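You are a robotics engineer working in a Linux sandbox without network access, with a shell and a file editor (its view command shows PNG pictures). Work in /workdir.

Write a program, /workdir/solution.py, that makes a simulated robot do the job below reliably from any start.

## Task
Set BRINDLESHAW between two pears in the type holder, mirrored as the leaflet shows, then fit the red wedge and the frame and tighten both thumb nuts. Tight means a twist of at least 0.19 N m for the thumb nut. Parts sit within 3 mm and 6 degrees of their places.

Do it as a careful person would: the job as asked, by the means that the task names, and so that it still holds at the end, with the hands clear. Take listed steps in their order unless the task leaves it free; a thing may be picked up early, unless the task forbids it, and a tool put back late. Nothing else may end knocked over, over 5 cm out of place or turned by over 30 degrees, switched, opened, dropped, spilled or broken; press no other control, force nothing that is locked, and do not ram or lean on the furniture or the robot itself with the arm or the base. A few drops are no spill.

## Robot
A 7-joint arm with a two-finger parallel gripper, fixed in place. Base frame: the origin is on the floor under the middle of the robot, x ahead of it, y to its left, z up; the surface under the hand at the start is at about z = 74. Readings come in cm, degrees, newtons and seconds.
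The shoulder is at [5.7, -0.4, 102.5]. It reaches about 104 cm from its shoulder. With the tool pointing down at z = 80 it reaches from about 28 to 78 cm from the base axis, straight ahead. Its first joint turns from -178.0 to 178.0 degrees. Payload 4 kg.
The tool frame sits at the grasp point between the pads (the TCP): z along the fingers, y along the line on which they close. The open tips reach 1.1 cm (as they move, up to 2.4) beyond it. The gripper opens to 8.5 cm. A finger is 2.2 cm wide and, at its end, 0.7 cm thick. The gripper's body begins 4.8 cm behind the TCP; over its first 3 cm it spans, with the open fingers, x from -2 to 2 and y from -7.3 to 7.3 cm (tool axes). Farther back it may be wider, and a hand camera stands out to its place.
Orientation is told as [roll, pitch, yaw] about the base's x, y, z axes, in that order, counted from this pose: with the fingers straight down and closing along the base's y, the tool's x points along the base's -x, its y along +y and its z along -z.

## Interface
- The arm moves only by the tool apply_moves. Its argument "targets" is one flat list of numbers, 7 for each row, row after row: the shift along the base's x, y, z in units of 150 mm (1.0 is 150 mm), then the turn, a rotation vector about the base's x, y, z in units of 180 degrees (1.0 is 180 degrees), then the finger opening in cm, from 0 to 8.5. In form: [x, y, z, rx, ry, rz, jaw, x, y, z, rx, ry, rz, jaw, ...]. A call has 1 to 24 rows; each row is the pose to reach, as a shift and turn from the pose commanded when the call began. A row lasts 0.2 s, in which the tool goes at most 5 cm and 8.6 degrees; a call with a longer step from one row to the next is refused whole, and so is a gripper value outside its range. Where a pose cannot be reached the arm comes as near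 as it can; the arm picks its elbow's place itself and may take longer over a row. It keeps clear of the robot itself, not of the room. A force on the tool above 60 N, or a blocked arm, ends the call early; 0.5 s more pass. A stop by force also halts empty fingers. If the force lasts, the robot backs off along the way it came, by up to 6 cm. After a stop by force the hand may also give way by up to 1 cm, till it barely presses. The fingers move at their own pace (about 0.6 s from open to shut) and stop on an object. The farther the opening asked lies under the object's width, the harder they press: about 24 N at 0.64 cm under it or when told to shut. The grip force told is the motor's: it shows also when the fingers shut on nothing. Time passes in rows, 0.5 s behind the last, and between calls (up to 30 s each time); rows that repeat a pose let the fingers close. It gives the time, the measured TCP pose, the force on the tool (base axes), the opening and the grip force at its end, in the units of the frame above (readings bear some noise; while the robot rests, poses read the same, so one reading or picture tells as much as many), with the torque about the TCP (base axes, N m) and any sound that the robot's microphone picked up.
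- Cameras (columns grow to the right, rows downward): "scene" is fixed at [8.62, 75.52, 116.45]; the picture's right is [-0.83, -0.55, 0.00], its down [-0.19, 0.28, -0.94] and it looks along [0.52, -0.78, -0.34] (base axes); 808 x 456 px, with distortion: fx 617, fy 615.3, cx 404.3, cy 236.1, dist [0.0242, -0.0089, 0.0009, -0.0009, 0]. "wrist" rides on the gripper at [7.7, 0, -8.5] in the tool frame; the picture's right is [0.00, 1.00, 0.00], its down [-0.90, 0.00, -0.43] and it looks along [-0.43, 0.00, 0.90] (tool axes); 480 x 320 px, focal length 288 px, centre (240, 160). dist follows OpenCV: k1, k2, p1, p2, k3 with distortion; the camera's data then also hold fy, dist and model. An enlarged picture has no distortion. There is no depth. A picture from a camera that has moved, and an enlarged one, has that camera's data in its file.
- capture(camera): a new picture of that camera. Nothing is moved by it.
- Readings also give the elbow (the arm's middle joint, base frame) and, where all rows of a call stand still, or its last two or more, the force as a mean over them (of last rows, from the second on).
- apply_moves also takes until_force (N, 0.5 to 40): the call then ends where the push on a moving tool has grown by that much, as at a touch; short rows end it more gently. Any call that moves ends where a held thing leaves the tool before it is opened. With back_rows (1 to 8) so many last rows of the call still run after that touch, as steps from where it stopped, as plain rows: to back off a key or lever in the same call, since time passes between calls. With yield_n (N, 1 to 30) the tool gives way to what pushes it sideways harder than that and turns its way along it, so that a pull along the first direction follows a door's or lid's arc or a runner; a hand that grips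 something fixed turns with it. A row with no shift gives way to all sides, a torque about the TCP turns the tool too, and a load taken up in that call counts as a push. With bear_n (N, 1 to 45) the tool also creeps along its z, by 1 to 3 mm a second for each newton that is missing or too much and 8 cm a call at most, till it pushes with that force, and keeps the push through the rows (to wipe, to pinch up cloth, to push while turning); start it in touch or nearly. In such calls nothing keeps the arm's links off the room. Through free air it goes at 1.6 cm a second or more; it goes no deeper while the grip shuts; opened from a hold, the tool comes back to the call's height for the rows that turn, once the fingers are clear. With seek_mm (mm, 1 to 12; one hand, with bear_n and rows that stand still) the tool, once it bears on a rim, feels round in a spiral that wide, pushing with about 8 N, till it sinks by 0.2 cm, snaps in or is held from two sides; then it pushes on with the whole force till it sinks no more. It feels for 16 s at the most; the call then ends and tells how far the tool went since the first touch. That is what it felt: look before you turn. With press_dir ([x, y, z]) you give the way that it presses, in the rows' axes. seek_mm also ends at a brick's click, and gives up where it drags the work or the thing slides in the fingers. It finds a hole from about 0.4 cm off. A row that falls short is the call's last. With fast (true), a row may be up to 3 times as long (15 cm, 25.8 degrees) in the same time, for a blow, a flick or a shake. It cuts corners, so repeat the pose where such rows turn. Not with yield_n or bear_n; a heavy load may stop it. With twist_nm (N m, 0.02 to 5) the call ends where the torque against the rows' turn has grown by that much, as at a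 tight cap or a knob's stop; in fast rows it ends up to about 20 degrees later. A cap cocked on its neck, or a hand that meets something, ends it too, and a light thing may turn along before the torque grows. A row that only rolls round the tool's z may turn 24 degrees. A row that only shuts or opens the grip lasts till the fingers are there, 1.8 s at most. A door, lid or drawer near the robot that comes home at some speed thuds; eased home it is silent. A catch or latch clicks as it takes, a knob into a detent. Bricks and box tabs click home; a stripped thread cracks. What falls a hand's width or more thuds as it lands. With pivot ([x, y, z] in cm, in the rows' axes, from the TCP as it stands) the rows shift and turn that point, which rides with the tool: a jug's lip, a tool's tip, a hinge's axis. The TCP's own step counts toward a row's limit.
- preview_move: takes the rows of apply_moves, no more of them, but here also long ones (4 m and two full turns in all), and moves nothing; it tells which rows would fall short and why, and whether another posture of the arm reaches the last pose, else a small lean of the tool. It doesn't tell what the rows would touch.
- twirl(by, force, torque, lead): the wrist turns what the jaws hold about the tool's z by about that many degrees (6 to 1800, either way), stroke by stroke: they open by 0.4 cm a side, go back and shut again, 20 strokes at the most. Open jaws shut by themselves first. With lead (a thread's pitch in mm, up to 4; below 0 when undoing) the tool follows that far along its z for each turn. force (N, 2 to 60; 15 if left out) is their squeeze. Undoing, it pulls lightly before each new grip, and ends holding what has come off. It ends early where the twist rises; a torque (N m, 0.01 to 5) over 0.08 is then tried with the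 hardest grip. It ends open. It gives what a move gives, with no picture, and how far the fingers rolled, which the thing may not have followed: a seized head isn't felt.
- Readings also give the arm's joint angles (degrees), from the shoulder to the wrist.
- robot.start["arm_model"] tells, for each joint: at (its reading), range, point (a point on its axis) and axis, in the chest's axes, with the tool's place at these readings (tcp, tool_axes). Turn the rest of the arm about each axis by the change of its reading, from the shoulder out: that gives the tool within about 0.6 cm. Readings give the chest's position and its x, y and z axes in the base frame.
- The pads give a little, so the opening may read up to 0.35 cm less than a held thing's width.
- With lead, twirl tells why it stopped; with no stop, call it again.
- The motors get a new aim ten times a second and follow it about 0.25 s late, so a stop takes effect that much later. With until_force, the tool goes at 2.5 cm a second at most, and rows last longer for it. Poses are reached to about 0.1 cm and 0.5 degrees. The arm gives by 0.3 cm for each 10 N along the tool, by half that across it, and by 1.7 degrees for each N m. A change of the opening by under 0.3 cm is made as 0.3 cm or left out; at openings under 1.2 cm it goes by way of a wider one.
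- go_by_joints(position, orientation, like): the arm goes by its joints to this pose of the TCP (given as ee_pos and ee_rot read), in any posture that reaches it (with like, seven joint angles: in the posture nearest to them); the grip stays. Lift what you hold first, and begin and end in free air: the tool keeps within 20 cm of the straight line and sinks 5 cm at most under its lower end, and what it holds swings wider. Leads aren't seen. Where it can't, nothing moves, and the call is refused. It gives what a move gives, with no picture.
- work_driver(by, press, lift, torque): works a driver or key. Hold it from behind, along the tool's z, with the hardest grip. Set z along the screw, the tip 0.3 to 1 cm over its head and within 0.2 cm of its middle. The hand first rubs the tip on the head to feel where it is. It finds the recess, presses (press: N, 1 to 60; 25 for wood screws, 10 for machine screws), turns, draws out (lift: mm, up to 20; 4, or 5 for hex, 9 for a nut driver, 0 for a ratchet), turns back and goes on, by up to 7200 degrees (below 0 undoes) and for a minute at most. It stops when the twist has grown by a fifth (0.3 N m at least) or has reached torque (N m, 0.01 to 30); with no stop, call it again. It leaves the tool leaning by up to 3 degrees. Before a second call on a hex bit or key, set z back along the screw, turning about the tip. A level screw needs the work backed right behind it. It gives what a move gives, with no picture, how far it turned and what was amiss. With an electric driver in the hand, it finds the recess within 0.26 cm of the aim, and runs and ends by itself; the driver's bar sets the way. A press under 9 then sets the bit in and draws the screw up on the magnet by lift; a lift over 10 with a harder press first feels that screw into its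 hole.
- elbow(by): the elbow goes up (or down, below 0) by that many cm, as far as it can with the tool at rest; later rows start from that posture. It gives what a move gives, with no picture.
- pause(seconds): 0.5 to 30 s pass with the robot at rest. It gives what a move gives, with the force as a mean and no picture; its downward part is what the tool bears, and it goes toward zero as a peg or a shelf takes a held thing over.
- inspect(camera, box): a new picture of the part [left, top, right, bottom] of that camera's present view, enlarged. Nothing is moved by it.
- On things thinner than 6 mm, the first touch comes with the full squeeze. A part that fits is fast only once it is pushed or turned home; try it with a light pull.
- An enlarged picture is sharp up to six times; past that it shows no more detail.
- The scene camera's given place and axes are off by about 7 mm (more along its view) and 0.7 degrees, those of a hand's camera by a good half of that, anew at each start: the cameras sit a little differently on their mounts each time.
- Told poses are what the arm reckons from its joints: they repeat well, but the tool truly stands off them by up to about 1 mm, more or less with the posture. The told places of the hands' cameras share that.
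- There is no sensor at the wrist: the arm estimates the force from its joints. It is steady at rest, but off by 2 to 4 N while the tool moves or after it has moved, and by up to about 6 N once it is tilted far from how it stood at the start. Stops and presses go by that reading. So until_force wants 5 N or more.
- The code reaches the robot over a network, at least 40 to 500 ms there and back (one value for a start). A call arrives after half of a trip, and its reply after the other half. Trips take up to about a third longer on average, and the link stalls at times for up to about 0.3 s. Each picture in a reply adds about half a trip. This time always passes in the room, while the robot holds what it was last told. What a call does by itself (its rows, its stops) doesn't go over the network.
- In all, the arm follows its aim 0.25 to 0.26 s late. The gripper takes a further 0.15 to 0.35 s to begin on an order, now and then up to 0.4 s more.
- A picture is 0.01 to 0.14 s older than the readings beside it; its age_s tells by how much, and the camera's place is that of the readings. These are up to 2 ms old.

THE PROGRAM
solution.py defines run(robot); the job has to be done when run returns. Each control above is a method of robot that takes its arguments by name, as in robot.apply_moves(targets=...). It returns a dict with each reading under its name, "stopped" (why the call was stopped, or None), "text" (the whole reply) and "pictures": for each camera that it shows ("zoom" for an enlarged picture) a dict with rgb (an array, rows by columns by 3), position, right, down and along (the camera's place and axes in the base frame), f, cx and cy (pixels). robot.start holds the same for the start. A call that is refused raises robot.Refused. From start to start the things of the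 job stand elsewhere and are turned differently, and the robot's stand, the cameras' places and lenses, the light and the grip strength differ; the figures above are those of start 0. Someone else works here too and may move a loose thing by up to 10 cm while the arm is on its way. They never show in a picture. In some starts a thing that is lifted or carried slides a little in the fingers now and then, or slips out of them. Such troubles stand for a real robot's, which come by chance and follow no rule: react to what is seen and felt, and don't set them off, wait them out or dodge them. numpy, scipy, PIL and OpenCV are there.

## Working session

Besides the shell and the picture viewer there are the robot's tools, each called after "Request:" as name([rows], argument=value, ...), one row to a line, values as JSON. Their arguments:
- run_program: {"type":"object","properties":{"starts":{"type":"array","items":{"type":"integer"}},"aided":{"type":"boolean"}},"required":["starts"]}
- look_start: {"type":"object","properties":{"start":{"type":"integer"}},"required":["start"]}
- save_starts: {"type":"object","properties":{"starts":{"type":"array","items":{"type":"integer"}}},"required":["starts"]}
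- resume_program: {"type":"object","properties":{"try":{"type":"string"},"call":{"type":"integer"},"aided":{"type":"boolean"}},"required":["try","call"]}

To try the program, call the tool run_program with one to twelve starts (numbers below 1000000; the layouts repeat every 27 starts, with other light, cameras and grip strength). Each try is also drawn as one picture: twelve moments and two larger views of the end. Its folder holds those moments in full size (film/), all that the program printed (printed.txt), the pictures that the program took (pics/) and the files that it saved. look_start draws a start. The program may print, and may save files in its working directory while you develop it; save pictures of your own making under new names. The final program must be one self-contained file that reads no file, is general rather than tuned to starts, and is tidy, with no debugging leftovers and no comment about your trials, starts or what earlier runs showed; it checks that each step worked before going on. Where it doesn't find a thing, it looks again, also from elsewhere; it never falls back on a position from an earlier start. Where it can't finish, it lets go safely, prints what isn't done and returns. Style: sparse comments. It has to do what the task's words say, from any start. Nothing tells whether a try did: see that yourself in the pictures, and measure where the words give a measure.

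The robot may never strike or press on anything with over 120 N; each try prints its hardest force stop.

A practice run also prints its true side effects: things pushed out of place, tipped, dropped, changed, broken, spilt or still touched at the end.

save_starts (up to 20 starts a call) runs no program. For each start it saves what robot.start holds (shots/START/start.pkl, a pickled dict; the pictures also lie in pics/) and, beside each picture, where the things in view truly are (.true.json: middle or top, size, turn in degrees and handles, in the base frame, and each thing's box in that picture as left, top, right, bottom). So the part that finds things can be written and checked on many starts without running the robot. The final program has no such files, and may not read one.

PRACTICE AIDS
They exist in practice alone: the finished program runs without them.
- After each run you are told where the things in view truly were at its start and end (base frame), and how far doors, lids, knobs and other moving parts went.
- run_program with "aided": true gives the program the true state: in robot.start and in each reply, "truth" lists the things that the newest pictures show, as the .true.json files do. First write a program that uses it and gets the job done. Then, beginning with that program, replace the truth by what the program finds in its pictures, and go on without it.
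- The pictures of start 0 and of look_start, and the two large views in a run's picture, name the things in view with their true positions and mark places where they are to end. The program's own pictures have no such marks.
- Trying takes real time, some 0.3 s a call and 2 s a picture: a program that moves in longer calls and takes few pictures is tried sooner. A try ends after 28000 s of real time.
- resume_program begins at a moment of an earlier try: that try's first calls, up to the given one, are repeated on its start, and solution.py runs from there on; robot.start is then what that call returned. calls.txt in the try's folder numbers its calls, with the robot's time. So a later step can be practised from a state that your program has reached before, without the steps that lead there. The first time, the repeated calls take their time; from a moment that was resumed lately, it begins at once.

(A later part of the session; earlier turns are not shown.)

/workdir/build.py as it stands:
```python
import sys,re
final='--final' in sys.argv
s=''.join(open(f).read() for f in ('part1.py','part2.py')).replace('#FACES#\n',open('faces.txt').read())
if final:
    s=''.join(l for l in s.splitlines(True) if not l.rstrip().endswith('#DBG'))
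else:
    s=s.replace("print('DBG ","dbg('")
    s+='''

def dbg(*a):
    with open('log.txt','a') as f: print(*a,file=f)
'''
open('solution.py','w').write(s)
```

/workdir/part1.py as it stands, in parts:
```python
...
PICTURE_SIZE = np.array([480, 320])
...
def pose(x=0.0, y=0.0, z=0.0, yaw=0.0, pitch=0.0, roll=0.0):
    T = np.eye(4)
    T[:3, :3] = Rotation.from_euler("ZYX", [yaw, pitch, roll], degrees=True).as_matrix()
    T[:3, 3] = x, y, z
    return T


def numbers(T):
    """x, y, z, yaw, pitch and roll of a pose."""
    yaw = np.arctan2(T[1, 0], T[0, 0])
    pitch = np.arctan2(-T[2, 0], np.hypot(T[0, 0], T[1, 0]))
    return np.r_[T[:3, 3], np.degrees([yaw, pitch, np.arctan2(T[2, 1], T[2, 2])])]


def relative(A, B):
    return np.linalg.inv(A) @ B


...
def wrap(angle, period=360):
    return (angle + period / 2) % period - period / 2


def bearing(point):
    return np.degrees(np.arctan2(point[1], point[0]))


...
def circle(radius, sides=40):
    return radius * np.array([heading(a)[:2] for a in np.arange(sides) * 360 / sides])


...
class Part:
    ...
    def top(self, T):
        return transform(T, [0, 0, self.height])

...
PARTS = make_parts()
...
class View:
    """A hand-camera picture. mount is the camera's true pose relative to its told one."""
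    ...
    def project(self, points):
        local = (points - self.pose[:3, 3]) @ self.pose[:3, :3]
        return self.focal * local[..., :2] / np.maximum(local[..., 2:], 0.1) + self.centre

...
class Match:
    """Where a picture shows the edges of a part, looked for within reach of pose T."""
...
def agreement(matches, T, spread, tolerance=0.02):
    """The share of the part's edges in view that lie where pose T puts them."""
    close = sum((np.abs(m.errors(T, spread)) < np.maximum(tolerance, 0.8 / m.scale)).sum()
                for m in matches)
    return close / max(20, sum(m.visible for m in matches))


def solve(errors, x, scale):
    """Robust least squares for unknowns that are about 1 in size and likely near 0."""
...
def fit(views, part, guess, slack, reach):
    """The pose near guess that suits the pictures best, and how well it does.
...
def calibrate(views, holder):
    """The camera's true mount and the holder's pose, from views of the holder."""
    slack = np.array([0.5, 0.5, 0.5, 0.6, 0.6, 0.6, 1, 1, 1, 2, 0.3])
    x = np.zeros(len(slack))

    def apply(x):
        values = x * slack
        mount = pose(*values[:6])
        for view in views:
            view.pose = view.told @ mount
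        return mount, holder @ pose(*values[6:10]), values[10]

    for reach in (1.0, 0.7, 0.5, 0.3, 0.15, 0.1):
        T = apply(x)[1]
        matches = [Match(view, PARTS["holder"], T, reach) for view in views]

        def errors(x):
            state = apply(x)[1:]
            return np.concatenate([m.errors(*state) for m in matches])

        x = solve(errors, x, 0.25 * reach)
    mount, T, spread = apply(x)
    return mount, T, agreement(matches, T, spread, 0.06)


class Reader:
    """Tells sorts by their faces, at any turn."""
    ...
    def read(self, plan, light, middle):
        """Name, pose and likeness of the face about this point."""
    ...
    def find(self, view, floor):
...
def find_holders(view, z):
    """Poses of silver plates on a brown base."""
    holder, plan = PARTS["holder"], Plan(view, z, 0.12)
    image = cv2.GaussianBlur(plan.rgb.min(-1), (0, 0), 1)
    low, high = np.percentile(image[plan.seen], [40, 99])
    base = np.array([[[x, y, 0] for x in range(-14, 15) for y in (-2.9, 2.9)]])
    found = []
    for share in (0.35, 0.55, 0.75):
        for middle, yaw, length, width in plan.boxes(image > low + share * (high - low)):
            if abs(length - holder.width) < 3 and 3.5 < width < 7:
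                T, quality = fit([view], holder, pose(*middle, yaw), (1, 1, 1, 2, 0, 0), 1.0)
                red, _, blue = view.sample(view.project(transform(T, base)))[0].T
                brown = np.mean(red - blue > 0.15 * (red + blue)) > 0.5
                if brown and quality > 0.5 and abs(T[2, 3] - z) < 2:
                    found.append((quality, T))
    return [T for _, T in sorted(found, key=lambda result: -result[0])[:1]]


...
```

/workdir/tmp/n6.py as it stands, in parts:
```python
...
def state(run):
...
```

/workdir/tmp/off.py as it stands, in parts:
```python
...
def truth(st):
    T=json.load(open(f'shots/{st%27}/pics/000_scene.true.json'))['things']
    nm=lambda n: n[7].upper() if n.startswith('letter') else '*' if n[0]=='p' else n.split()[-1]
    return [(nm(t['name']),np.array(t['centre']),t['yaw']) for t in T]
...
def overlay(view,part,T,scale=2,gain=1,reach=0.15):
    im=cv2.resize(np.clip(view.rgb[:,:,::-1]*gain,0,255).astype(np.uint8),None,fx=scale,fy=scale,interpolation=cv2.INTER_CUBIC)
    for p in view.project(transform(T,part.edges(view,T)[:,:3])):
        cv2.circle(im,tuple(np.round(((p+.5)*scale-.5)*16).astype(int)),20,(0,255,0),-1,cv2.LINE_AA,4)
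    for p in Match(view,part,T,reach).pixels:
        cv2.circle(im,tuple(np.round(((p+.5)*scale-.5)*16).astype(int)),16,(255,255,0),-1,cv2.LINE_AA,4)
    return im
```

View /workdir/tmp/a.png

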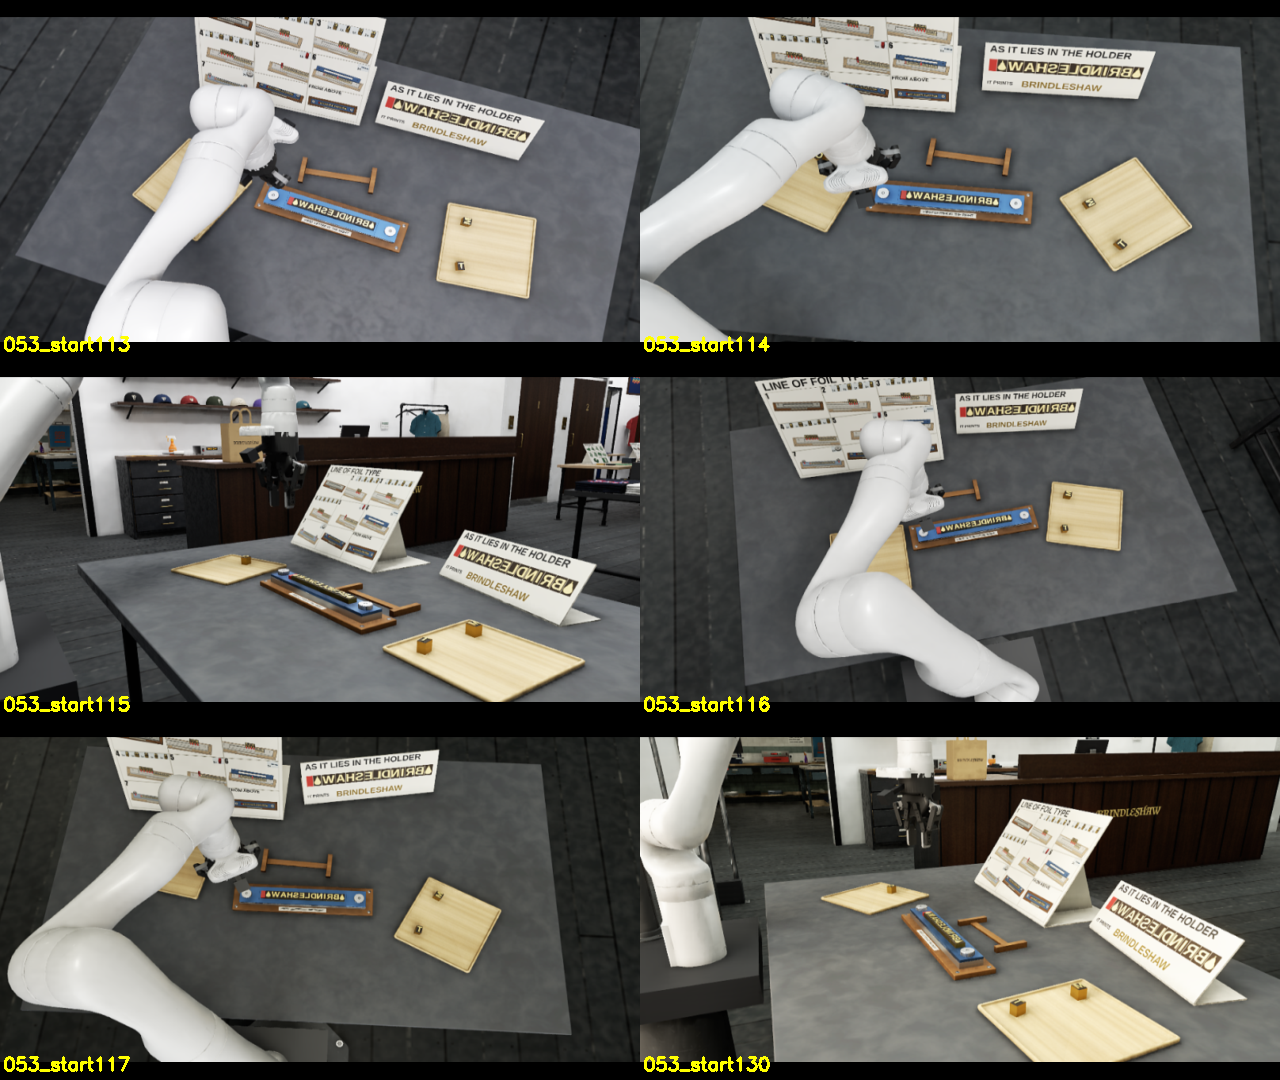

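View /workdir/tmp/b.png

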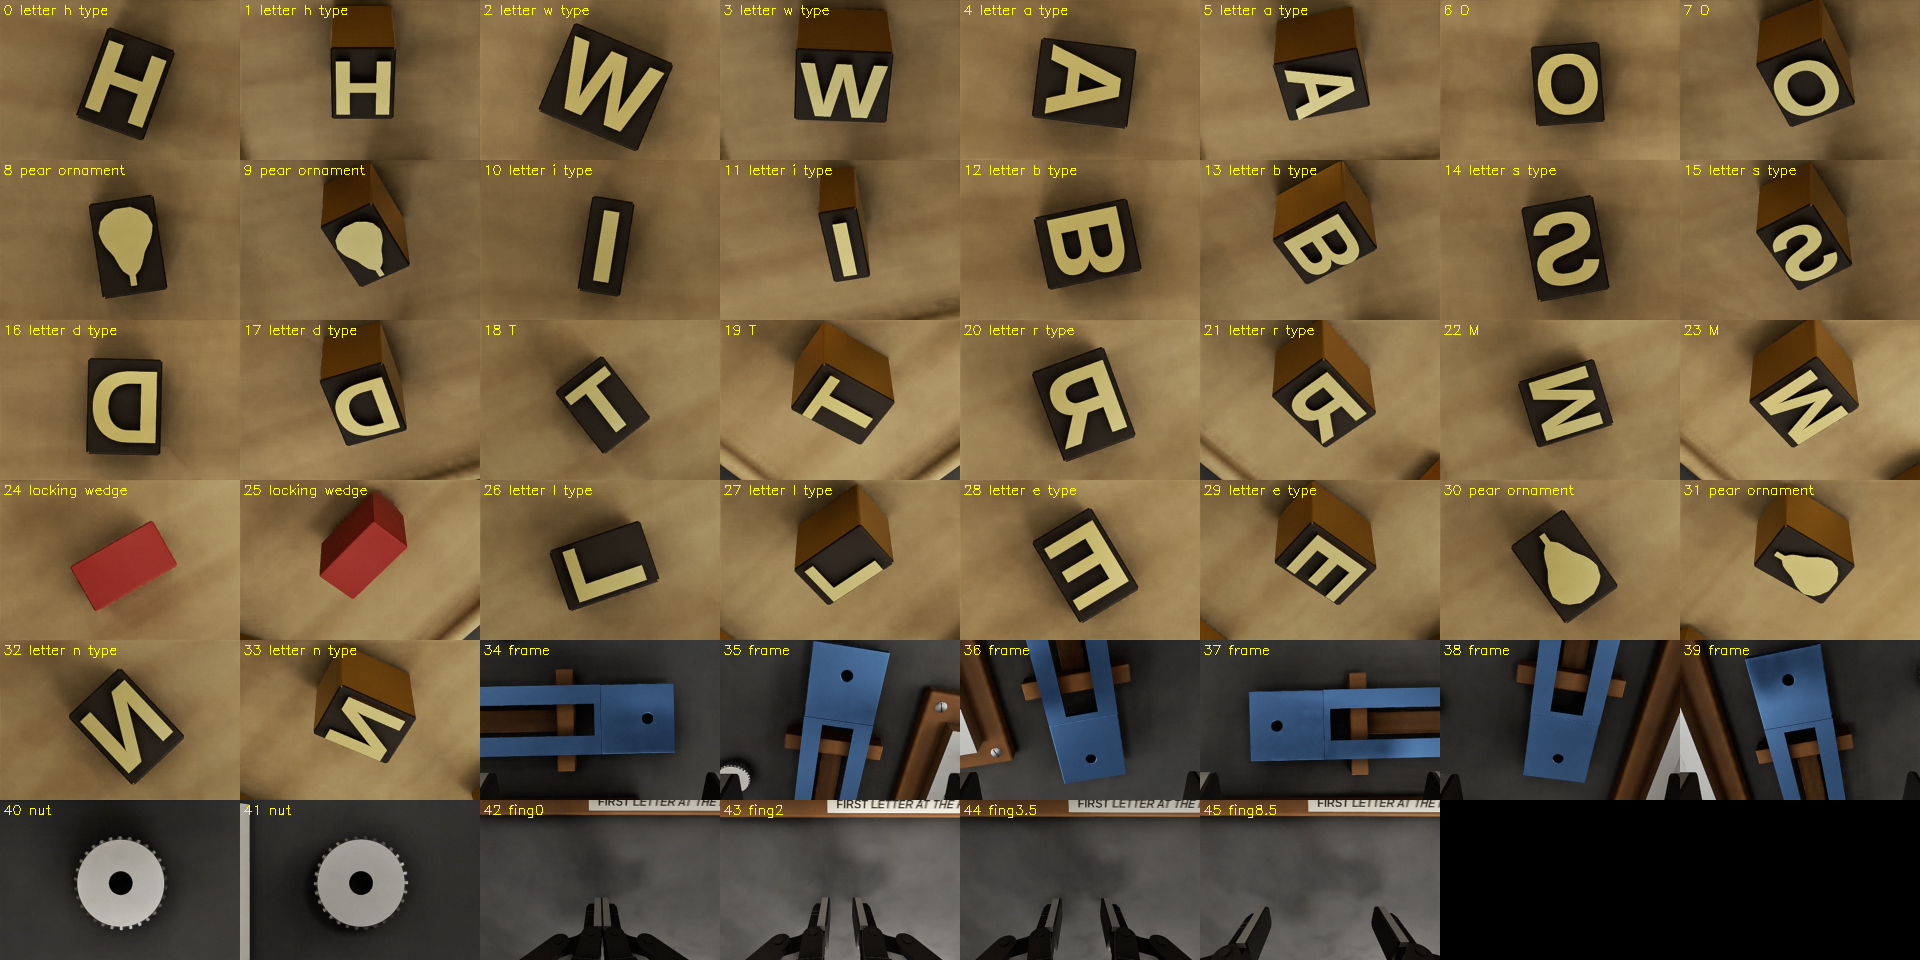

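```bash
cd /workdir && cat > tmp/nuts2.py <<'EOF'
from n6 import *
nut=PARTS['nut']; tiles=[]
for r in ('052_start111','053_start130'):
    run='runs/'+r
    fs=sorted([f for f in glob.glob(run+'/pics/*.png') if not f.split('/')[-1].startswith('000')],key=lambda f:int(f.split('/')[-1].split('_')[0]))
    print(r,[f.split('/')[-1][:-4] for f in fs[:28]])
    mount,tint,holder,q=state(r); print(' first calibration',numbers(mount),numbers(holder),round(q,2))
    print(' '+' '.join(l.split()[-1] for l in open(run+'/calls.txt').read().splitlines()[:60]))
EOF
python3 tmp/nuts2.py
```

```text
052_start111 ['004_wrist', '007_zoom', '009_zoom', '012_zoom', '014_zoom', '017_zoom', '019_zoom', '022_zoom', '024_zoom', '027_zoom', '029_zoom', '033_wrist', '036_zoom', '038_zoom', '041_zoom', '043_zoom', '046_zoom', '048_zoom', '051_zoom', '053_zoom', '056_zoom', '058_zoom', '062_wrist', '066_zoom', '068_zoom', '071_zoom', '073_zoom', '076_zoom']
 first calibration [-0.03  0.38  0.03  0.09 -0.48  0.04] [ 55.79 -10.71  76.69 -89.82  -0.     0.  ] 0.54
 go_by_joints apply_moves capture apply_moves inspect apply_moves inspect apply_moves inspect apply_moves inspect apply_moves inspect apply_moves inspect apply_moves inspect apply_moves inspect apply_moves inspect apply_moves inspect apply_moves elbow capture apply_moves inspect apply_moves inspect apply_moves inspect apply_moves inspect apply_moves inspect apply_moves inspect apply_moves inspect apply_moves inspect apply_moves inspect apply_moves inspect apply_moves apply_moves capture apply_moves apply_moves inspect apply_moves inspect apply_moves inspect apply_moves inspect apply_moves inspect
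053_start130 ['004_wrist', '007_zoom', '009_zoom', '012_zoom', '014_zoom', '017_zoom', '019_zoom', '022_zoom', '024_zoom', '027_zoom', '029_zoom', '034_wrist', '035_zoom', '036_zoom', '040_wrist', '041_zoom', '042_zoom', '044_wrist', '045_zoom', '046_zoom', '049_wrist', '050_zoom', '051_zoom', '053_wrist', '054_zoom', '055_zoom', '059_wrist', '060_zoom']
 first calibration [-0.01 -0.11  1.62  0.14  0.11  0.04] [ 51.44  -9.98  76.58 -89.92  -0.     0.  ] 1.0
 go_by_joints apply_moves capture apply_moves inspect apply_moves inspect apply_moves inspect apply_moves inspect apply_moves inspect apply_moves inspect apply_moves inspect apply_moves inspect apply_moves inspect apply_moves inspect apply_moves apply_moves elbow capture inspect inspect apply_moves elbow capture inspect inspect apply_moves capture inspect inspect apply_moves capture inspect inspect apply_moves capture inspect inspect apply_moves elbow capture inspect inspect apply_moves elbow capture inspect inspect apply_moves elbow inspect apply_moves
```

```bash
cd /workdir && cat > tmp/nuts3.py <<'EOF'
from off import *
nut=PARTS['nut']
def load(f):
    d=json.load(open(f[:-4]+'.json')); d['rgb']=cv2.imread(f)[:,:,::-1]; return d
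def attempts(r):
    fs=sorted([f for f in glob.glob(f'runs/{r}/pics/*.png') if not f.split('/')[-1].startswith('000')],key=lambda f:int(f.split('/')[-1].split('_')[0]))
    tint=np.ones(3); i=0
    while True:
        v=View(load(fs[i]),np.eye(4),tint); j=i+1
        while 'zoom' in fs[j]: j+=1
        shares=v.rgb/(v.rgb.mean(-1,keepdims=True)+1e-3); tint=tint*np.median(shares[:200],axis=(0,1))
        found=find_holders(v,76.6)
        if found and j-i>8:
            rough=found[0]
            if wrap(numbers(rough)[3]-bearing(rough[:,3]))>0: rough=rough@pose(yaw=180)
            views=[View(load(f),np.eye(4),tint) for f in fs[i+1:j]]
            mount,holder,q=calibrate(views,rough)
            yield fs,rough,views,mount,tint,holder,q
            if q>=0.75: return
        i=j
if __name__=='__main__':
  for r in ('052_start111','053_start130'):
    for k,(fs,rough,views,mount,tint,holder,q) in enumerate(attempts(r)):
        print(r,'rough',numbers(rough)[:4],'mount',numbers(mount),'holder',numbers(holder)[:4],round(q,2))
        if r.endswith('111') and k==0:
            cv2.imwrite('tmp/a.png',np.vstack([np.hstack([overlay(v,PARTS['holder'],holder,0.7) for v in views[i:i+5]]) for i in (0,5)]))
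    out={}
    for f in [f for f in fs if 'zoom' in f][::-1][:25]:
        v=View(load(f),mount,tint)
        for side in (1,-1):
            seat=holder@pose(side*14,0,0.6)
            if side not in out and np.abs(v.project(nut.top(seat))-[240,160]).max()<110 and v.focal>500:
                T,q=fit([v],nut,seat,(0.1,0.1,0.5,0,1,1),0.4)
                out[side]=(np.round(relative(seat,T)[:3,3]*10,1),round(q,2))
    print(out)
EOF
python3 tmp/nuts3.py
```

```text
052_start111 rough [ 56.   -11.07  76.57 -90.06] mount [-0.03  0.38  0.03  0.09 -0.48  0.04] holder [ 55.79 -10.71  76.69 -89.82] 0.54
052_start111 rough [ 56.27  -8.97  77.59 -90.06] mount [-0.74  0.34 -1.49 -0.15 -0.35  0.1 ] holder [ 56.5   -9.25  78.06 -90.07] 0.56
052_start111 rough [ 55.34 -10.87  77.26 -90.  ] mount [ 0.32  0.13 -2.81 -0.28 -0.5  -0.25] holder [ 55.46 -10.76  79.31 -90.01] 0.45
052_start111 rough [ 56.   -11.05  76.53 -90.15] mount [-0.04  0.44  0.11  0.09 -0.33  0.21] holder [ 55.76 -10.74  76.64 -89.83] 0.54
052_start111 rough [ 56.46  -8.87  77.53 -90.13] mount [-2.04 -0.24  0.74  0.38  5.53 -0.95] holder [ 56.52  -9.29  77.89 -90.13] 0.36
052_start111 rough [ 55.47 -10.96  77.27 -90.05] mount [-0.03  0.58  0.1   0.17  0.29  0.06] holder [ 55.52 -10.94  76.62 -89.72] 0.44
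052_start111 rough [ 55.99 -11.08  76.59 -90.  ] mount [ 0.02  0.39  0.05  0.05 -0.57  0.07] holder [ 55.78 -10.73  76.68 -89.83] 0.54
052_start111 rough [ 56.18  -9.11  77.46 -90.02] mount [-0.77 -0.32 -0.09 -0.08 -0.35 -0.07] holder [ 56.5  -10.01  76.6  -90.01] 0.99
{-1: (array([-0.2,  0. ,  0.5]), np.float64(0.94)), 1: (array([0.3, 0.3, 0.2]), np.float64(0.9))}
053_start130 rough [ 51.37  -9.81  78.21 -89.78] mount [-0.01 -0.11  1.62  0.14  0.11  0.04] holder [ 51.44  -9.98  76.58 -89.92] 1.0
{-1: (array([-0.1, -0.2,  0. ]), np.float64(0.95)), 1: (array([ 0. , -0.1, -0. ]), np.float64(0.76))}
```

View /workdir/tmp/a.png

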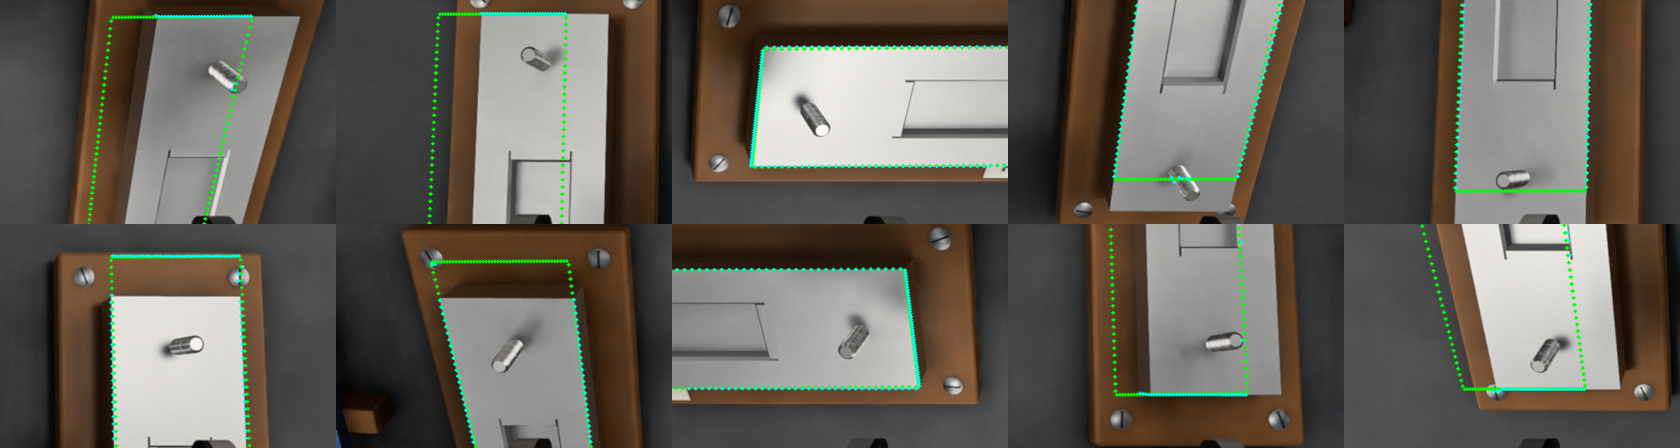

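```bash
cd /workdir && cat > tmp/cal2.py <<'EOF'
from nuts3 import *
seen=set(); sets=[]
for run in sorted(glob.glob('runs/0[345]*_start*')):
    r=run.split('/')[1]; st=int(r.split('start')[1])
    if st in seen or r[:3] not in ('036','041','042','051','052','053'): continue
    try: A=list(attempts(r))
    except Exception as e: print(r,'skip',e); continue
    seen.add(st)
    fs,rough,views,mount,tint,holder,q=A[-1]
    print(r,len(A),numbers(mount),round(q,2),'rough off',(numbers(rough)-numbers(holder))[:4],len(views),flush=True)
    sets.append((r,View(load(fs[0]),np.eye(4),tint),views,mount,holder))
for s in sets:
    for v in [s[1]]+s[2]: v.rgb=v.rgb.astype(np.float16)
pickle.dump(sets,open('tmp/calsets.pkl','wb'))
M=np.array([numbers(s[3]) for s in sets]); print(M.std(0),np.abs(M).max(0))
EOF
python3 tmp/cal2.py
```

```text
036_start15 1 [ 0.22  0.12 -0.33  0.16  0.18 -0.25] 0.98 rough off [ 0.35  0.33 -0.16  0.12] 10
036_start16 1 [-0.22 -0.18  0.18  0.38  0.13  0.06] 0.99 rough off [-0.09 -0.1   0.24  0.37] 10
036_start17 1 [ 0.17 -0.22  0.74 -0.37  0.03  0.41] 0.99 rough off [-0.36  0.27  0.76 -0.35] 10
036_start20 1 [ 0.09  0.1  -0.23 -0.   -0.25  0.19] 1.0 rough off [-0.09 -0.15 -0.27 -0.04] 10
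036_start23 1 [-0.51  0.01 -0.33 -0.28  0.17  0.41] 0.99 rough off [-0.33 -0.32 -0.27 -0.31] 10
036_start26 1 [ 0.39 -0.27  0.05 -0.12 -0.18  0.11] 0.97 rough off [-0.33  0.23  0.11 -0.14] 10
041_start19 1 [ 0.29  0.15 -0.01  0.08  0.06  0.43] 1.0 rough off [-0.09  0.41  0.    0.02] 10
041_start21 1 [ 0.05 -0.05 -0.04 -0.04 -0.12  0.54] 1.0 rough off [-0.35  0.12 -0.08 -0.09] 10
041_start22 1 [-0.13 -0.14 -0.07  0.95 -0.17 -0.09] 1.0 rough off [-0.19 -0.22 -0.07  0.93] 10
041_start25 1 [ 0.39 -0.14  1.23 -0.23  0.03 -0.42] 1.0 rough off [ 0.12  0.4   1.29 -0.23] 10
042_start27 1 [ 0.24 -0.29  0.68  0.02  0.15 -0.08] 0.99 rough off [-0.19  0.37  0.74 -0.  ] 10
042_start29 1 [0.   0.27 0.73 0.1  0.19 0.42] 0.99 rough off [0.06 0.12 0.79 0.11] 10
042_start31 1 [-0.33  0.26  0.59 -0.38  0.35  0.15] 0.99 rough off [ 0.21 -0.19  0.75 -0.42] 10
042_start32 1 [ 0.03  0.02  0.48 -0.24 -0.17 -0.06] 0.99 rough off [ 0.1  -0.14  0.51 -0.2 ] 10
042_start35 1 [-0.28  0.32  0.    0.48  0.25 -0.39] 0.98 rough off [ 0.48 -0.16  0.08  0.53] 10
042_start38 1 [-0.26  0.05 -0.56  0.19 -0.14 -0.01] 1.0 rough off [ 0.04 -0.36 -0.54  0.2 ] 10
042_start41 1 [-0.53  0.01  0.1   0.24  0.18  0.42] 0.99 rough off [-0.35 -0.27  0.1   0.1 ] 10
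042_start44 1 [ 0.07  0.07 -0.25  0.2  -0.19  0.01] 1.0 rough off [ 0.   -0.06 -0.19  0.17] 10
051_start101 1 [-0.07  0.14  0.25 -0.17  0.21  0.14] 0.99 rough off [-0.06  0.14  0.26 -0.15] 10
051_start102 1 [ 0.31  0.16 -0.04 -0.02  0.27 -0.19] 0.98 rough off [ 0.36  0.45  0.03 -0.08] 10
051_start103 1 [ 0.57 -0.   -0.45 -0.05  0.11 -0.21] 0.88 rough off [ 0.36  0.74 -0.32  0.04] 10
051_start104 1 [-0.04  0.1   0.41 -0.22  0.39  0.5 ] 1.0 rough off [-0.03  0.3   0.6  -0.14] 10
051_start105 1 [ 0.07  0.29  0.31  0.37 -0.09  0.2 ] 0.99 rough off [ 0.12 -0.04  0.35  0.45] 10
051_start106 1 [ 0.22  0.26  0.3  -0.28 -0.3  -0.09] 0.99 rough off [ 0.27 -0.12  0.51 -0.28] 10
052_start107 1 [ 0.08 -0.14 -0.11  0.09 -0.28 -0.4 ] 0.99 rough off [ 0.1  -0.1  -0.02  0.09] 10
052_start108 1 [ 0.06 -0.09 -0.17  0.34  0.31 -0.19] 0.99 rough off [-0.01  0.4  -0.02  0.2 ] 10
052_start109 1 [ 0.2  -0.11 -0.09 -0.3  -0.2   0.04] 1.0 rough off [-0.17  0.06  0.01 -0.25] 10
052_start110 1 [-0.37 -0.1   0.44  0.36  0.15  0.01] 0.99 rough off [-0.13 -0.17  0.49  0.3 ] 10
052_start111 8 [-0.77 -0.32 -0.09 -0.08 -0.35 -0.07] 0.99 rough off [-0.32  0.9   0.86 -0.01] 10
052_start112 1 [-0.04 -0.1   0.27 -0.12  0.11  0.73] 1.0 rough off [-0.49  0.16  0.37 -0.13] 10
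053_start113 1 [-0.25 -0.13 -0.2  -0.06 -0.18 -0.2 ] 1.0 rough off [-0.12 -0.37 -0.25 -0.01] 10
053_start114 1 [-0.13  0.09 -0.43  0.27 -0.17 -0.  ] 0.98 rough off [-0.   -0.37 -0.43  0.31] 10
053_start115 1 [-0.12 -0.4  -0.24 -0.08 -0.23  0.27] 1.0 rough off [-0.64 -0.16 -0.27  0.01] 10
053_start116 1 [-0.26  0.2  -0.3   0.02 -0.12  0.01] 0.98 rough off [ 0.21 -0.38 -0.25  0.01] 10
053_start117 1 [ 0.28  0.04 -0.41  0.6  -0.47  0.3 ] 1.0 rough off [-0.22 -0.05 -0.45  0.63] 10
053_start130 1 [-0.01 -0.11  1.62  0.14  0.11  0.04] 1.0 rough off [-0.07  0.17  1.64  0.15] 10
[0.28 0.18 0.47 0.29 0.22 0.28] [0.77 0.4  1.62 0.95 0.47 0.73]
```

```bash
cd /workdir && cat > tmp/cal3.py <<'EOF'
from off import *
import copy, time
from multiprocessing import Pool
cv2.setNumThreads(1)
sets=pickle.load(open('tmp/calsets.pkl','rb'))
def calib(views, holder, reaches):
    slack = np.array([0.5, 0.5, 0.5, 0.6, 0.6, 0.6, 1, 1, 1, 2, 0.3])
    x = np.zeros(len(slack))
    def apply(x):
        values = x * slack
        mount = pose(*values[:6])
        for view in views:
            view.pose = view.told @ mount
        return mount, holder @ pose(*values[6:10]), values[10]
    for reach in reaches:
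        T = apply(x)[1]
        matches = [Match(view, PARTS["holder"], T, reach) for view in views]
        def errors(x):
            state = apply(x)[1:]
            return np.concatenate([m.errors(*state) for m in matches])
        x = solve(errors, x, 0.25 * reach)
    mount, T, spread = apply(x)
    return mount, T, agreement(matches, T, spread, 0.06)
V=[(1.0,0.7,0.5,0.3,0.15,0.1),(2.0,1.4,1.0,0.7,0.5,0.3,0.15,0.1),(3.0,2.0,1.4,1.0,0.7,0.5,0.3,0.15,0.1),(2.5,2.5,1.6,1.0,0.7,0.5,0.3,0.15,0.1)]
def one(a):
    i,seed=a; rng=np.random.default_rng(seed*100+i)
    r,first,views,mount,holder=sets[i]
    sig=np.array([0.28,0.28,0.55,0.3,0.3,0.3])*float(sys.argv[1])
    new=pose(*rng.normal(0,sig)); vs=[]
    for v in views:
        v=copy.copy(v); v.rgb=v.rgb.astype(np.float32); v.told=v.told@mount@np.linalg.inv(new); v.pose=v.told; vs.append(v)
    told=first.told@mount@np.linalg.inv(new)
    rough=told@np.linalg.inv(first.told@mount)@holder
    rough=pose(*numbers(rough)[:4])
    out=[]
    for reaches in V:
        m,h,q=calib(vs,rough,reaches)
        e=np.abs(numbers(relative(holder,h))[:3]).max()
        out.append((q>=0.75,q>=0.75 and e>0.08,q,e))
    return r,numbers(new),out
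if __name__=='__main__':
    with Pool(2) as p: R=p.map(one,[(i,s) for i in range(len(sets)) for s in range(int(sys.argv[2]))])
    O=np.array([r[2] for r in R],float)
    print('accepted',O[:,:,0].mean(0),'accepted but off',O[:,:,1].sum(0),'n',len(O))
    for r in R:
        if not all(o[0] for o in r[2][1:]) or any(o[1] for o in r[2][1:]): print(r[0],r[1],[(round(o[2],2),round(o[3],2)) for o in r[2]])
EOF
export OMP_NUM_THREADS=1 OPENBLAS_NUM_THREADS=1; time python3 tmp/cal3.py 2 6 2>&1 | sed 's/np.float64//g' | head -50
```

```text
accepted [0.52 0.94 1.   1.  ] accepted but off [0. 0. 0. 0.] n 216
036_start20 [ 1.14 -1.43  0.46 -0.34 -0.27 -0.13] [((0.52), (1.01)), ((0.52), (1.01)), ((0.99), (0.0)), ((0.99), (0.0))]
036_start26 [ 0.09  1.3  -1.11 -0.01 -0.97 -0.78] [((0.34), (1.79)), ((0.49), (0.89)), ((0.97), (0.0)), ((0.97), (0.0))]
041_start22 [-0.97 -0.75 -1.5  -0.21 -1.39 -0.11] [((0.55), (2.21)), ((0.56), (0.94)), ((1.0), (0.0)), ((1.0), (0.0))]
042_start32 [ 1.02 -1.72  1.05  0.04  0.79  0.23] [((0.39), (1.58)), ((0.53), (0.96)), ((0.99), (0.0)), ((0.99), (0.0))]
051_start102 [ 0.79 -1.01  0.7   0.38 -0.87  1.16] [((0.45), (1.85)), ((0.56), (0.9)), ((0.98), (0.0)), ((0.98), (0.0))]
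051_start105 [ 0.04 -0.28 -2.62  0.39 -2.13  0.78] [((0.53), (2.55)), ((0.54), (0.92)), ((0.99), (0.0)), ((0.99), (0.0))]
052_start108 [-1.41 -1.52 -0.22 -0.25 -0.51 -0.33] [((0.38), (1.56)), ((0.56), (0.93)), ((0.99), (0.0)), ((0.99), (0.0))]
052_start109 [-1.08 -1.69  1.27  0.94  0.8  -0.26] [((0.56), (0.9)), ((0.56), (0.9)), ((1.0), (0.0)), ((1.0), (0.0))]
052_start110 [-0.9  -1.03  0.5  -0.29 -1.03  0.97] [((0.39), (1.58)), ((0.52), (0.93)), ((0.99), (0.0)), ((0.99), (0.0))]
052_start112 [ 1.    0.69 -1.13 -0.08  1.12  0.06] [((0.47), (1.04)), ((0.48), (0.99)), ((1.0), (0.0)), ((1.0), (0.0))]
053_start114 [-0.2   1.66  0.16  0.35 -0.23 -0.49] [((0.39), (1.87)), ((0.47), (0.93)), ((0.98), (0.0)), ((0.98), (0.0))]
053_start130 [ 1.57  0.62  1.83  0.09 -0.98 -1.04] [((0.47), (0.97)), ((0.49), (0.96)), ((1.0), (0.0)), ((1.0), (0.0))]
053_start130 [-0.36 -0.65 -0.21 -0.47 -0.88  1.17] [((0.56), (0.93)), ((0.61), (0.36)), ((1.0), (0.0)), ((1.0), (0.0))]
real	2m47.542s
user	5m24.561s
sys	0m4.875s
```

```bash
cd /workdir && python3 - <<'EOF'
s=open('part1.py').read()
old="    for reach in (1.0, 0.7, 0.5, 0.3, 0.15, 0.1):\n"
assert s.count(old)==1
s=s.replace(old,"    for reach in (3.0, 2.0, 1.4, 1.0, 0.7, 0.5, 0.3, 0.15, 0.1):\n")
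old="if brown and quality > 0.5 and abs(T[2, 3] - z) < 2:"
assert s.count(old)==1
s=s.replace(old,"if brown and quality > 0.5 and abs(T[2, 3] - z) < 3.5:")
open('part1.py','w').write(s)
EOF
python3 build.py --final; cat > tmp/cal4.py <<'EOF'
from off import *
import copy, time
from multiprocessing import Pool
cv2.setNumThreads(1)
sets=pickle.load(open('tmp/calsets.pkl','rb'))
def one(a):
    i,seed=a; rng=np.random.default_rng(seed*100+i+7777)
    r,first,views,mount,holder=sets[i]
    sig=np.array([0.28,0.28,0.55,0.3,0.3,0.3])*(0,1,1,2,2,2)[seed]
    new=pose(*rng.normal(0,sig+1e-9)); vs=[]
    if seed==5: new[2,3]=rng.choice([-2.5,2.5])
    for v in [first]+views:
        v=copy.copy(v); v.rgb=v.rgb.astype(np.float32); v.told=v.told@mount@np.linalg.inv(new); v.pose=v.told; vs.append(v)
    found=find_holders(vs[0],76.6)
    if not found: return r,seed,numbers(new),0,0,0
    rough=found[0]
    if wrap(numbers(rough)[3]-bearing(rough[:,3]))>0: rough=rough@pose(yaw=180)
    t=time.process_time(); m,h,q=calibrate(vs[1:],rough); t=time.process_time()-t
    return r,seed,numbers(new),q,np.abs(numbers(relative(holder,h))[:3]).max(),t
if __name__=='__main__':
    with Pool(2) as p: R=p.map(one,[(i,s) for i in range(len(sets)) for s in range(6)])
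    bad=[r for r in R if r[3]<0.75 or r[4]>0.05]
    print(len(bad),'of',len(R),'max err',max(r[4] for r in R),'time',max(r[5] for r in R))
    for r in bad: print(r)
EOF
export OMP_NUM_THREADS=1 OPENBLAS_NUM_THREADS=1; time python3 tmp/cal4.py 2>&1 | sed 's/np.float64//g' | head -30
```

```text
1 of 216 max err 0.0016350390723403052 time 0.5631418530000047
('036_start17', 3, array([-0.19,  0.2 , -3.81,  0.37,  0.37,  0.35]), 0, 0, 0)
real	1m8.584s
user	2m11.359s
sys	0m2.793s
```

```bash
cd /workdir && for r in runs/05[123]_start*; do echo "$r calls $(wc -l < $r/calls.txt) slips $(grep -c 'Trying' $r/printed.txt) twirls $(grep -c twirl $r/calls.txt) joints $(grep -c go_by $r/calls.txt) captures at: $(grep capture $r/calls.txt | awk '{print $1}' | tail -n +9 | tr '\n' ' ' | cut -c1-110)"; done
```

```text
runs/051_start101 calls 591 slips 4 twirls 10 joints 1 captures at: 503 
runs/051_start102 calls 550 slips 2 twirls 9 joints 1 captures at: 84 460 
runs/051_start103 calls 576 slips 3 twirls 10 joints 1 captures at: 494 
runs/051_start104 calls 476 slips 1 twirls 9 joints 1 captures at: 414 
runs/051_start105 calls 608 slips 0 twirls 10 joints 1 captures at: 135 141 146 151 155 159 163 168 173 177 181 186 191 196 201 206 211 216 220 224 228 232 529 
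runs/051_start106 calls 525 slips 0 twirls 10 joints 1 captures at: 62 461 
runs/052_start107 calls 430 slips 0 twirls 10 joints 1 captures at: 366 
runs/052_start108 calls 443 slips 0 twirls 12 joints 1 captures at: 372 
runs/052_start109 calls 720 slips 7 twirls 12 joints 1 captures at: 518 622 
runs/052_start110 calls 428 slips 0 twirls 8 joints 1 captures at: 369 
runs/052_start111 calls 659 slips 0 twirls 9 joints 1 captures at: 189 194 198 202 206 211 216 566 
runs/052_start112 calls 464 slips 1 twirls 10 joints 1 captures at: 370 
runs/053_start113 calls 467 slips 0 twirls 9 joints 1 captures at: 389 
runs/053_start114 calls 556 slips 5 twirls 10 joints 1 captures at: 62 483 
runs/053_start115 calls 711 slips 6 twirls 10 joints 1 captures at: 623 
runs/053_start116 calls 465 slips 0 twirls 10 joints 1 captures at: 370 415 
runs/053_start117 calls 465 slips 0 twirls 10 joints 1 captures at: 383 
runs/053_start130 calls 618 slips 2 twirls 9 joints 1 captures at: 63 151 157 162 166 170 174 179 184 189 194 198 202 207 212 217 222 227 232 237 241 245 249 544 
```

```bash
cd /workdir && cat > tmp/s1.py <<'EOF'
from nuts3 import *
R=Reader()
for r,lo,hi in (('051_start105',100,262),('053_start130',120,275)):
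    fs,rough,views,mount,tint,holder,q=list(attempts(r))[-1]; table=holder[2,3]-2.6
    print(r,[(n,p[:2].round(1)) for n,p,y in truth(int(r.split('start')[1])) if n in 'BRI'])
    for f in fs:
        n=int(f.split('/')[-1].split('_')[0])
        if 'zoom' in f and (33<n<72 or lo<n<hi):
            v=View(load(f),mount,tint); found=R.find(v,table+0.4)
            mine=[(a,numbers(T)[[0,1,3]].round(1).tolist(),round(l,2)) for a,T,l in found if a in 'RI']
            if mine or (n>lo and v.focal>500 and v.pose[2,3]<112): print(n,round(v.focal),v.pose[:3,3].round(0),''.join(a for a,_,_ in found),mine)
EOF
python3 tmp/s1.py | sed 's/np.float64//g'
```

```text
051_start105 [('B', array([71.3, 19.4])), ('R', array([ 66.6, -34.6])), ('I', array([58.9, 22.1]))]
41 576 [ 48. -37. 121.] T*MLRE [('R', [66.6, -34.7, -95.0], 0.93)]
47 576 [ 57. -21. 121.] LRMTE [('R', [66.6, -34.7, -90.0], 0.95)]
56 576 [ 59.  15. 121.] *BWSDOHI [('I', [58.9, 22.0, 100.0], 0.97)]
57 576 [ 59.  15. 121.] DAI [('I', [58.9, 22.0, 100.0], 0.95)]
61 576 [ 52.  31. 121.] AI [('I', [59.0, 22.1, 100.0], 0.95)]
70 498 [ 64.  23. 105.] *BOAHWSDI [('I', [58.9, 22.0, 100.0], 0.95)]
107 846 [ 56. -21.  91.]  []
116 998 [ 56. -25.  91.]  []
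119 498 [ 66. -35. 105.] TML*R [('R', [66.6, -34.6, -90.0], 0.96)]
121 1033 [ 67. -27.  91.] R [('R', [66.6, -34.7, -90.0], 0.91)]
129 870 [57. -5. 91.]  []
139 1022 [57. -9. 90.]  []
141 498 [ 59.  22. 105.] SADWI [('I', [58.9, 22.1, 100.0], 0.97)]
144 1042 [58. 30. 91.] I [('I', [58.9, 22.0, 100.0], 0.89)]
152 881 [57. -3. 91.]  []
161 1037 [57. -7. 91.] I [('I', [56.5, -16.5, 90.0], 0.93)]
165 512 [ 56. -10. 114.] RB*TIL [('R', [56.6, -17.0, -90.0], 0.93), ('I', [56.6, -15.7, 90.0], 0.95)]
166 576 [ 56. -10. 114.] *RBI [('R', [56.6, -17.0, -90.0], 0.92), ('I', [56.6, -15.7, 90.0], 0.95)]
182 576 [ 57. -21. 121.] *BRI [('R', [56.5, -16.5, -90.0], 0.92), ('I', [56.5, -15.2, 90.0], 0.95)]
187 576 [ 61.  -3. 121.] RBI [('R', [56.4, -17.2, -90.0], 0.93), ('I', [56.4, -15.9, 90.0], 0.94)]
218 576 [ 47.  -3. 121.] BRI [('R', [56.9, -17.3, -90.0], 0.93), ('I', [56.9, -15.9, 90.0], 0.96)]
224 576 [ 45. -16. 121.] *BRTI [('R', [57.0, -16.7, -90.0], 0.94), ('I', [57.0, -15.4, 90.0], 0.96)]
251 576 [ 67. -24. 121.] T*RBI [('R', [56.2, -16.4, -90.0], 0.93), ('I', [56.2, -15.1, 90.0], 0.96)]
255 576 [ 71.  -4. 121.] RI [('R', [56.0, -17.2, -90.0], 0.93), ('I', [56.0, -15.9, 90.0], 0.96)]
053_start130 [('B', array([53.2, 24. ])), ('R', array([ 57.9, -41.6])), ('I', array([40.5, 23.7]))]
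41 576 [ 49. -37. 119.] TRLEM* [('R', [58.0, -41.6, -90.0], 0.96)]
55 576 [ 59.  15. 119.] DB*SOI [('I', [40.4, 23.8, 115.0], 0.9)]
61 576 [ 52.  31. 119.] W*DAOBHSI [('I', [40.4, 23.8, 115.0], 0.96)]
67 576 [ 41.  45. 119.] AW*HI [('I', [40.4, 23.8, 115.0], 0.93)]
71 474 [ 46.  26. 103.] *AODSBWHI [('I', [40.4, 23.7, 115.0], 0.98)]
121 754 [ 51. -21.  90.]  []
131 902 [ 51. -25.  89.]  []
134 474 [ 58. -42. 103.] TLMR* [('R', [57.9, -41.6, -85.0], 0.95)]
138 949 [ 57. -34.  90.] R [('R', [57.9, -41.6, -90.0], 0.88)]
146 778 [51. -5. 90.]  []
155 933 [51. -9. 89.]  []
158 474 [ 40.  24. 103.] WADOSI [('I', [40.4, 23.8, 115.0], 0.96)]
161 958 [37. 31. 90.] I [('I', [40.3, 23.7, 115.0], 0.85)]
169 788 [51. -4. 90.]  []
178 941 [51. -8. 89.] I [('I', [51.5, -16.5, 90.0], 0.92)]
183 512 [ 52. -10. 112.] R*BI [('R', [51.5, -16.9, -90.0], 0.94), ('I', [51.5, -15.5, 90.0], 0.93)]
184 576 [ 52. -10. 112.] R*BI [('R', [51.5, -16.9, -90.0], 0.94), ('I', [51.5, -15.6, 90.0], 0.96)]
199 576 [ 57. -21. 119.] *RBI [('R', [51.3, -16.4, -90.0], 0.95), ('I', [51.3, -15.1, 90.0], 0.96)]
203 576 [ 61.  -3. 119.] RBI [('R', [51.2, -17.1, -90.0], 0.95), ('I', [51.2, -15.8, 90.0], 0.95)]
236 576 [ 48.  -3. 119.] RBI [('R', [51.6, -17.1, -90.0], 0.93), ('I', [51.6, -15.8, 90.0], 0.97)]
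242 576 [ 45. -16. 119.] *RBI [('R', [51.8, -16.6, -90.0], 0.93), ('I', [51.7, -15.2, 90.0], 0.95)]
```

```bash
cd /workdir && cat > tmp/s2.py <<'EOF'
from nuts3 import *
R=Reader(); tiles=[]
for r,hi in (('051_start105',280),('053_start130',300),('053_start115',70),('051_start103',70),('051_start106',70)):
    fs,rough,views,mount,tint,holder,q=list(attempts(r))[-1]; table=holder[2,3]-2.6
    p=[p for n,p,y in truth(int(r.split('start')[1])) if n=='N'][0]; top=np.r_[p[:2],76.7]
    print(r,p,round(np.hypot(*p[:2])),round(bearing(p)))
    for f in fs:
        n=int(f.split('/')[-1].split('_')[0])
        if 'zoom' in f and 33<n<hi:
            v=View(load(f),mount,tint); px=v.project(top)
            if 500<v.focal<600 and v.pose[2,3]>110 and (px>-25).all() and (px<PICTURE_SIZE+25).all():
                found=R.find(v,table+0.4)
                print('  ',n,v.pose[:3,3].round(0),px.round(),[(a,round(l,2)) for a,T,l in found if np.linalg.norm(T[:2,3]-p[:2])<1.5])
                im=cv2.imread(f); cv2.circle(im,tuple(int(x) for x in px),22,(0,255,0),1); cv2.putText(im,f'{r[-3:]} {n}',(3,18),0,0.6,(0,255,255),2); tiles.append(cv2.resize(im,(360,240),interpolation=cv2.INTER_AREA))
tiles=tiles[:16]
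while len(tiles)%4: tiles.append(np.zeros_like(tiles[0]))
cv2.imwrite('tmp/a.png',np.vstack([np.hstack(tiles[i:i+4]) for i in range(0,len(tiles),4)]))
EOF
python3 tmp/s2.py | sed 's/np.float64//g'
```

```text
051_start105 [ 72.3 -46.1  75.6] 86 -33
   41 [ 48. -37. 121.] [150.   3.] []
   47 [ 57. -21. 121.] [482.  19.] []
   176 [ 48. -37. 121.] [149.   1.] []
   181 [ 57. -21. 121.] [484.  19.] []
   245 [ 57. -43. 121.] [151. 145.] [('N', 0.95)]
   250 [ 67. -24. 121.] [481. 166.] []
053_start130 [ 64.6 -52.5  75.6] 83 -39
   41 [ 49. -37. 119.] [278.  22.] []
   194 [ 49. -37. 119.] [277.  21.] []
   263 [ 58. -43. 119.] [279. 172.] [('N', 0.96)]
053_start115 [ 72.1 -45.3  75.6] 85 -32
   41 [ 49. -37. 121.] [153.  19.] [('N', 0.88)]
   47 [ 58. -21. 121.] [477.  40.] []
051_start103 [ 64.6 -52.5  75.6] 83 -39
   41 [ 48. -37. 121.] [272.  32.] [('N', 0.92)]
051_start106 [ 57.2 -61.7  75.6] 84 -47
   35 [ 36. -49. 121.] [109.  19.] [('N', 0.92)]
   40 [ 48. -37. 121.] [437.  31.] [('N', 0.89)]
```

View /workdir/tmp/a.png

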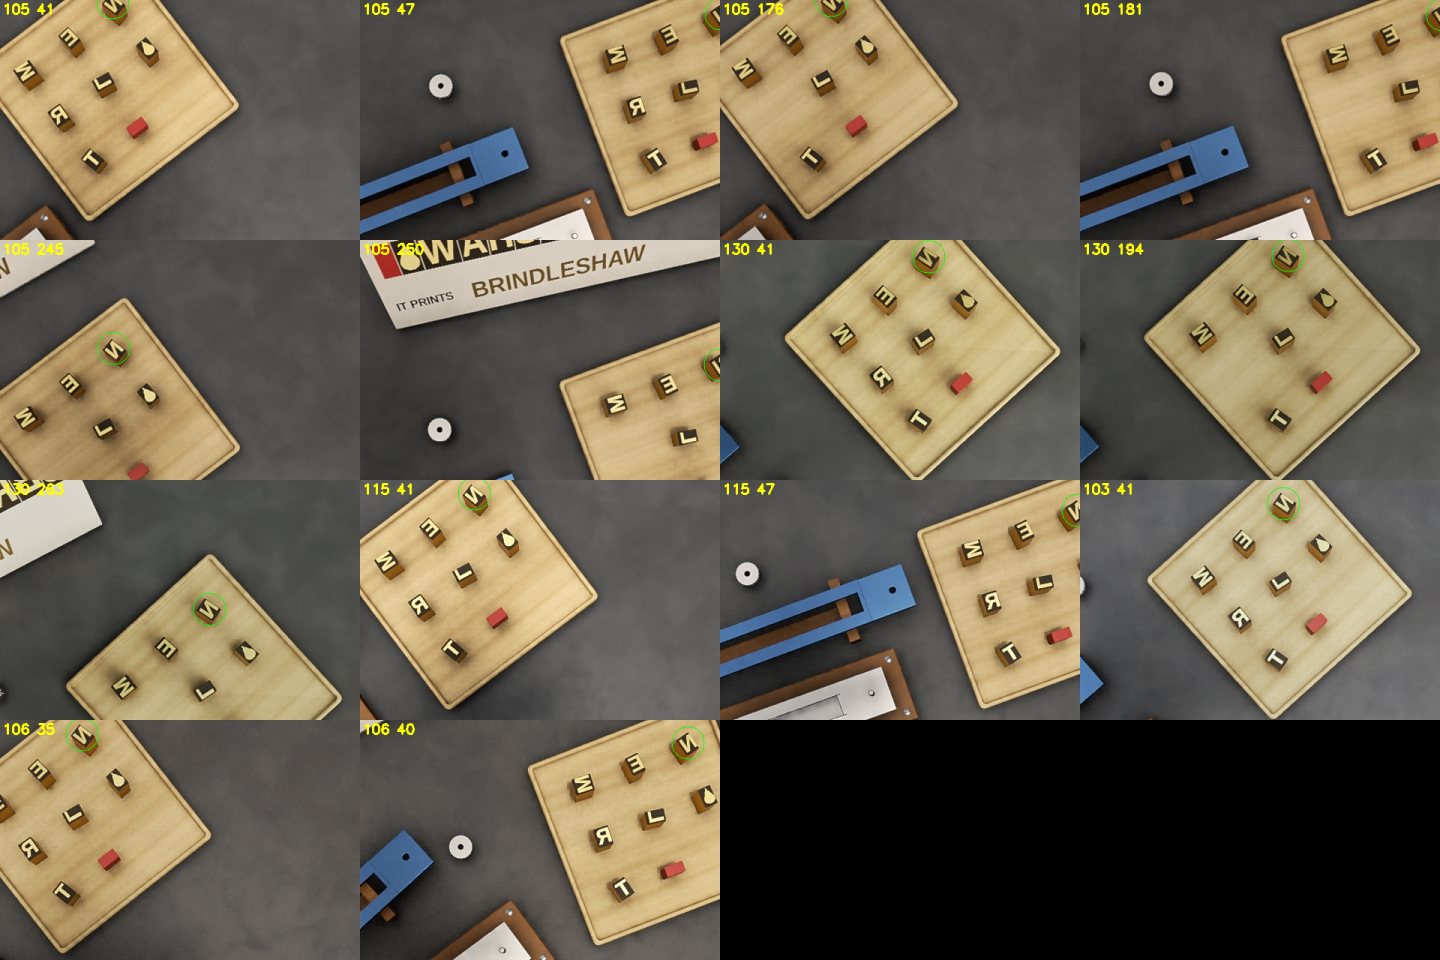

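```bash
cd /workdir && cp solution.py tmp/final_v4.py && diff tmp/final_v3.py solution.py
```

```text
479c479
<     for reach in (1.0, 0.7, 0.5, 0.3, 0.15, 0.1):
---
>     for reach in (3.0, 2.0, 1.4, 1.0, 0.7, 0.5, 0.3, 0.15, 0.1):
648c648
<                 if brown and quality > 0.5 and abs(T[2, 3] - z) < 2:
---
>                 if brown and quality > 0.5 and abs(T[2, 3] - z) < 3.5:
```

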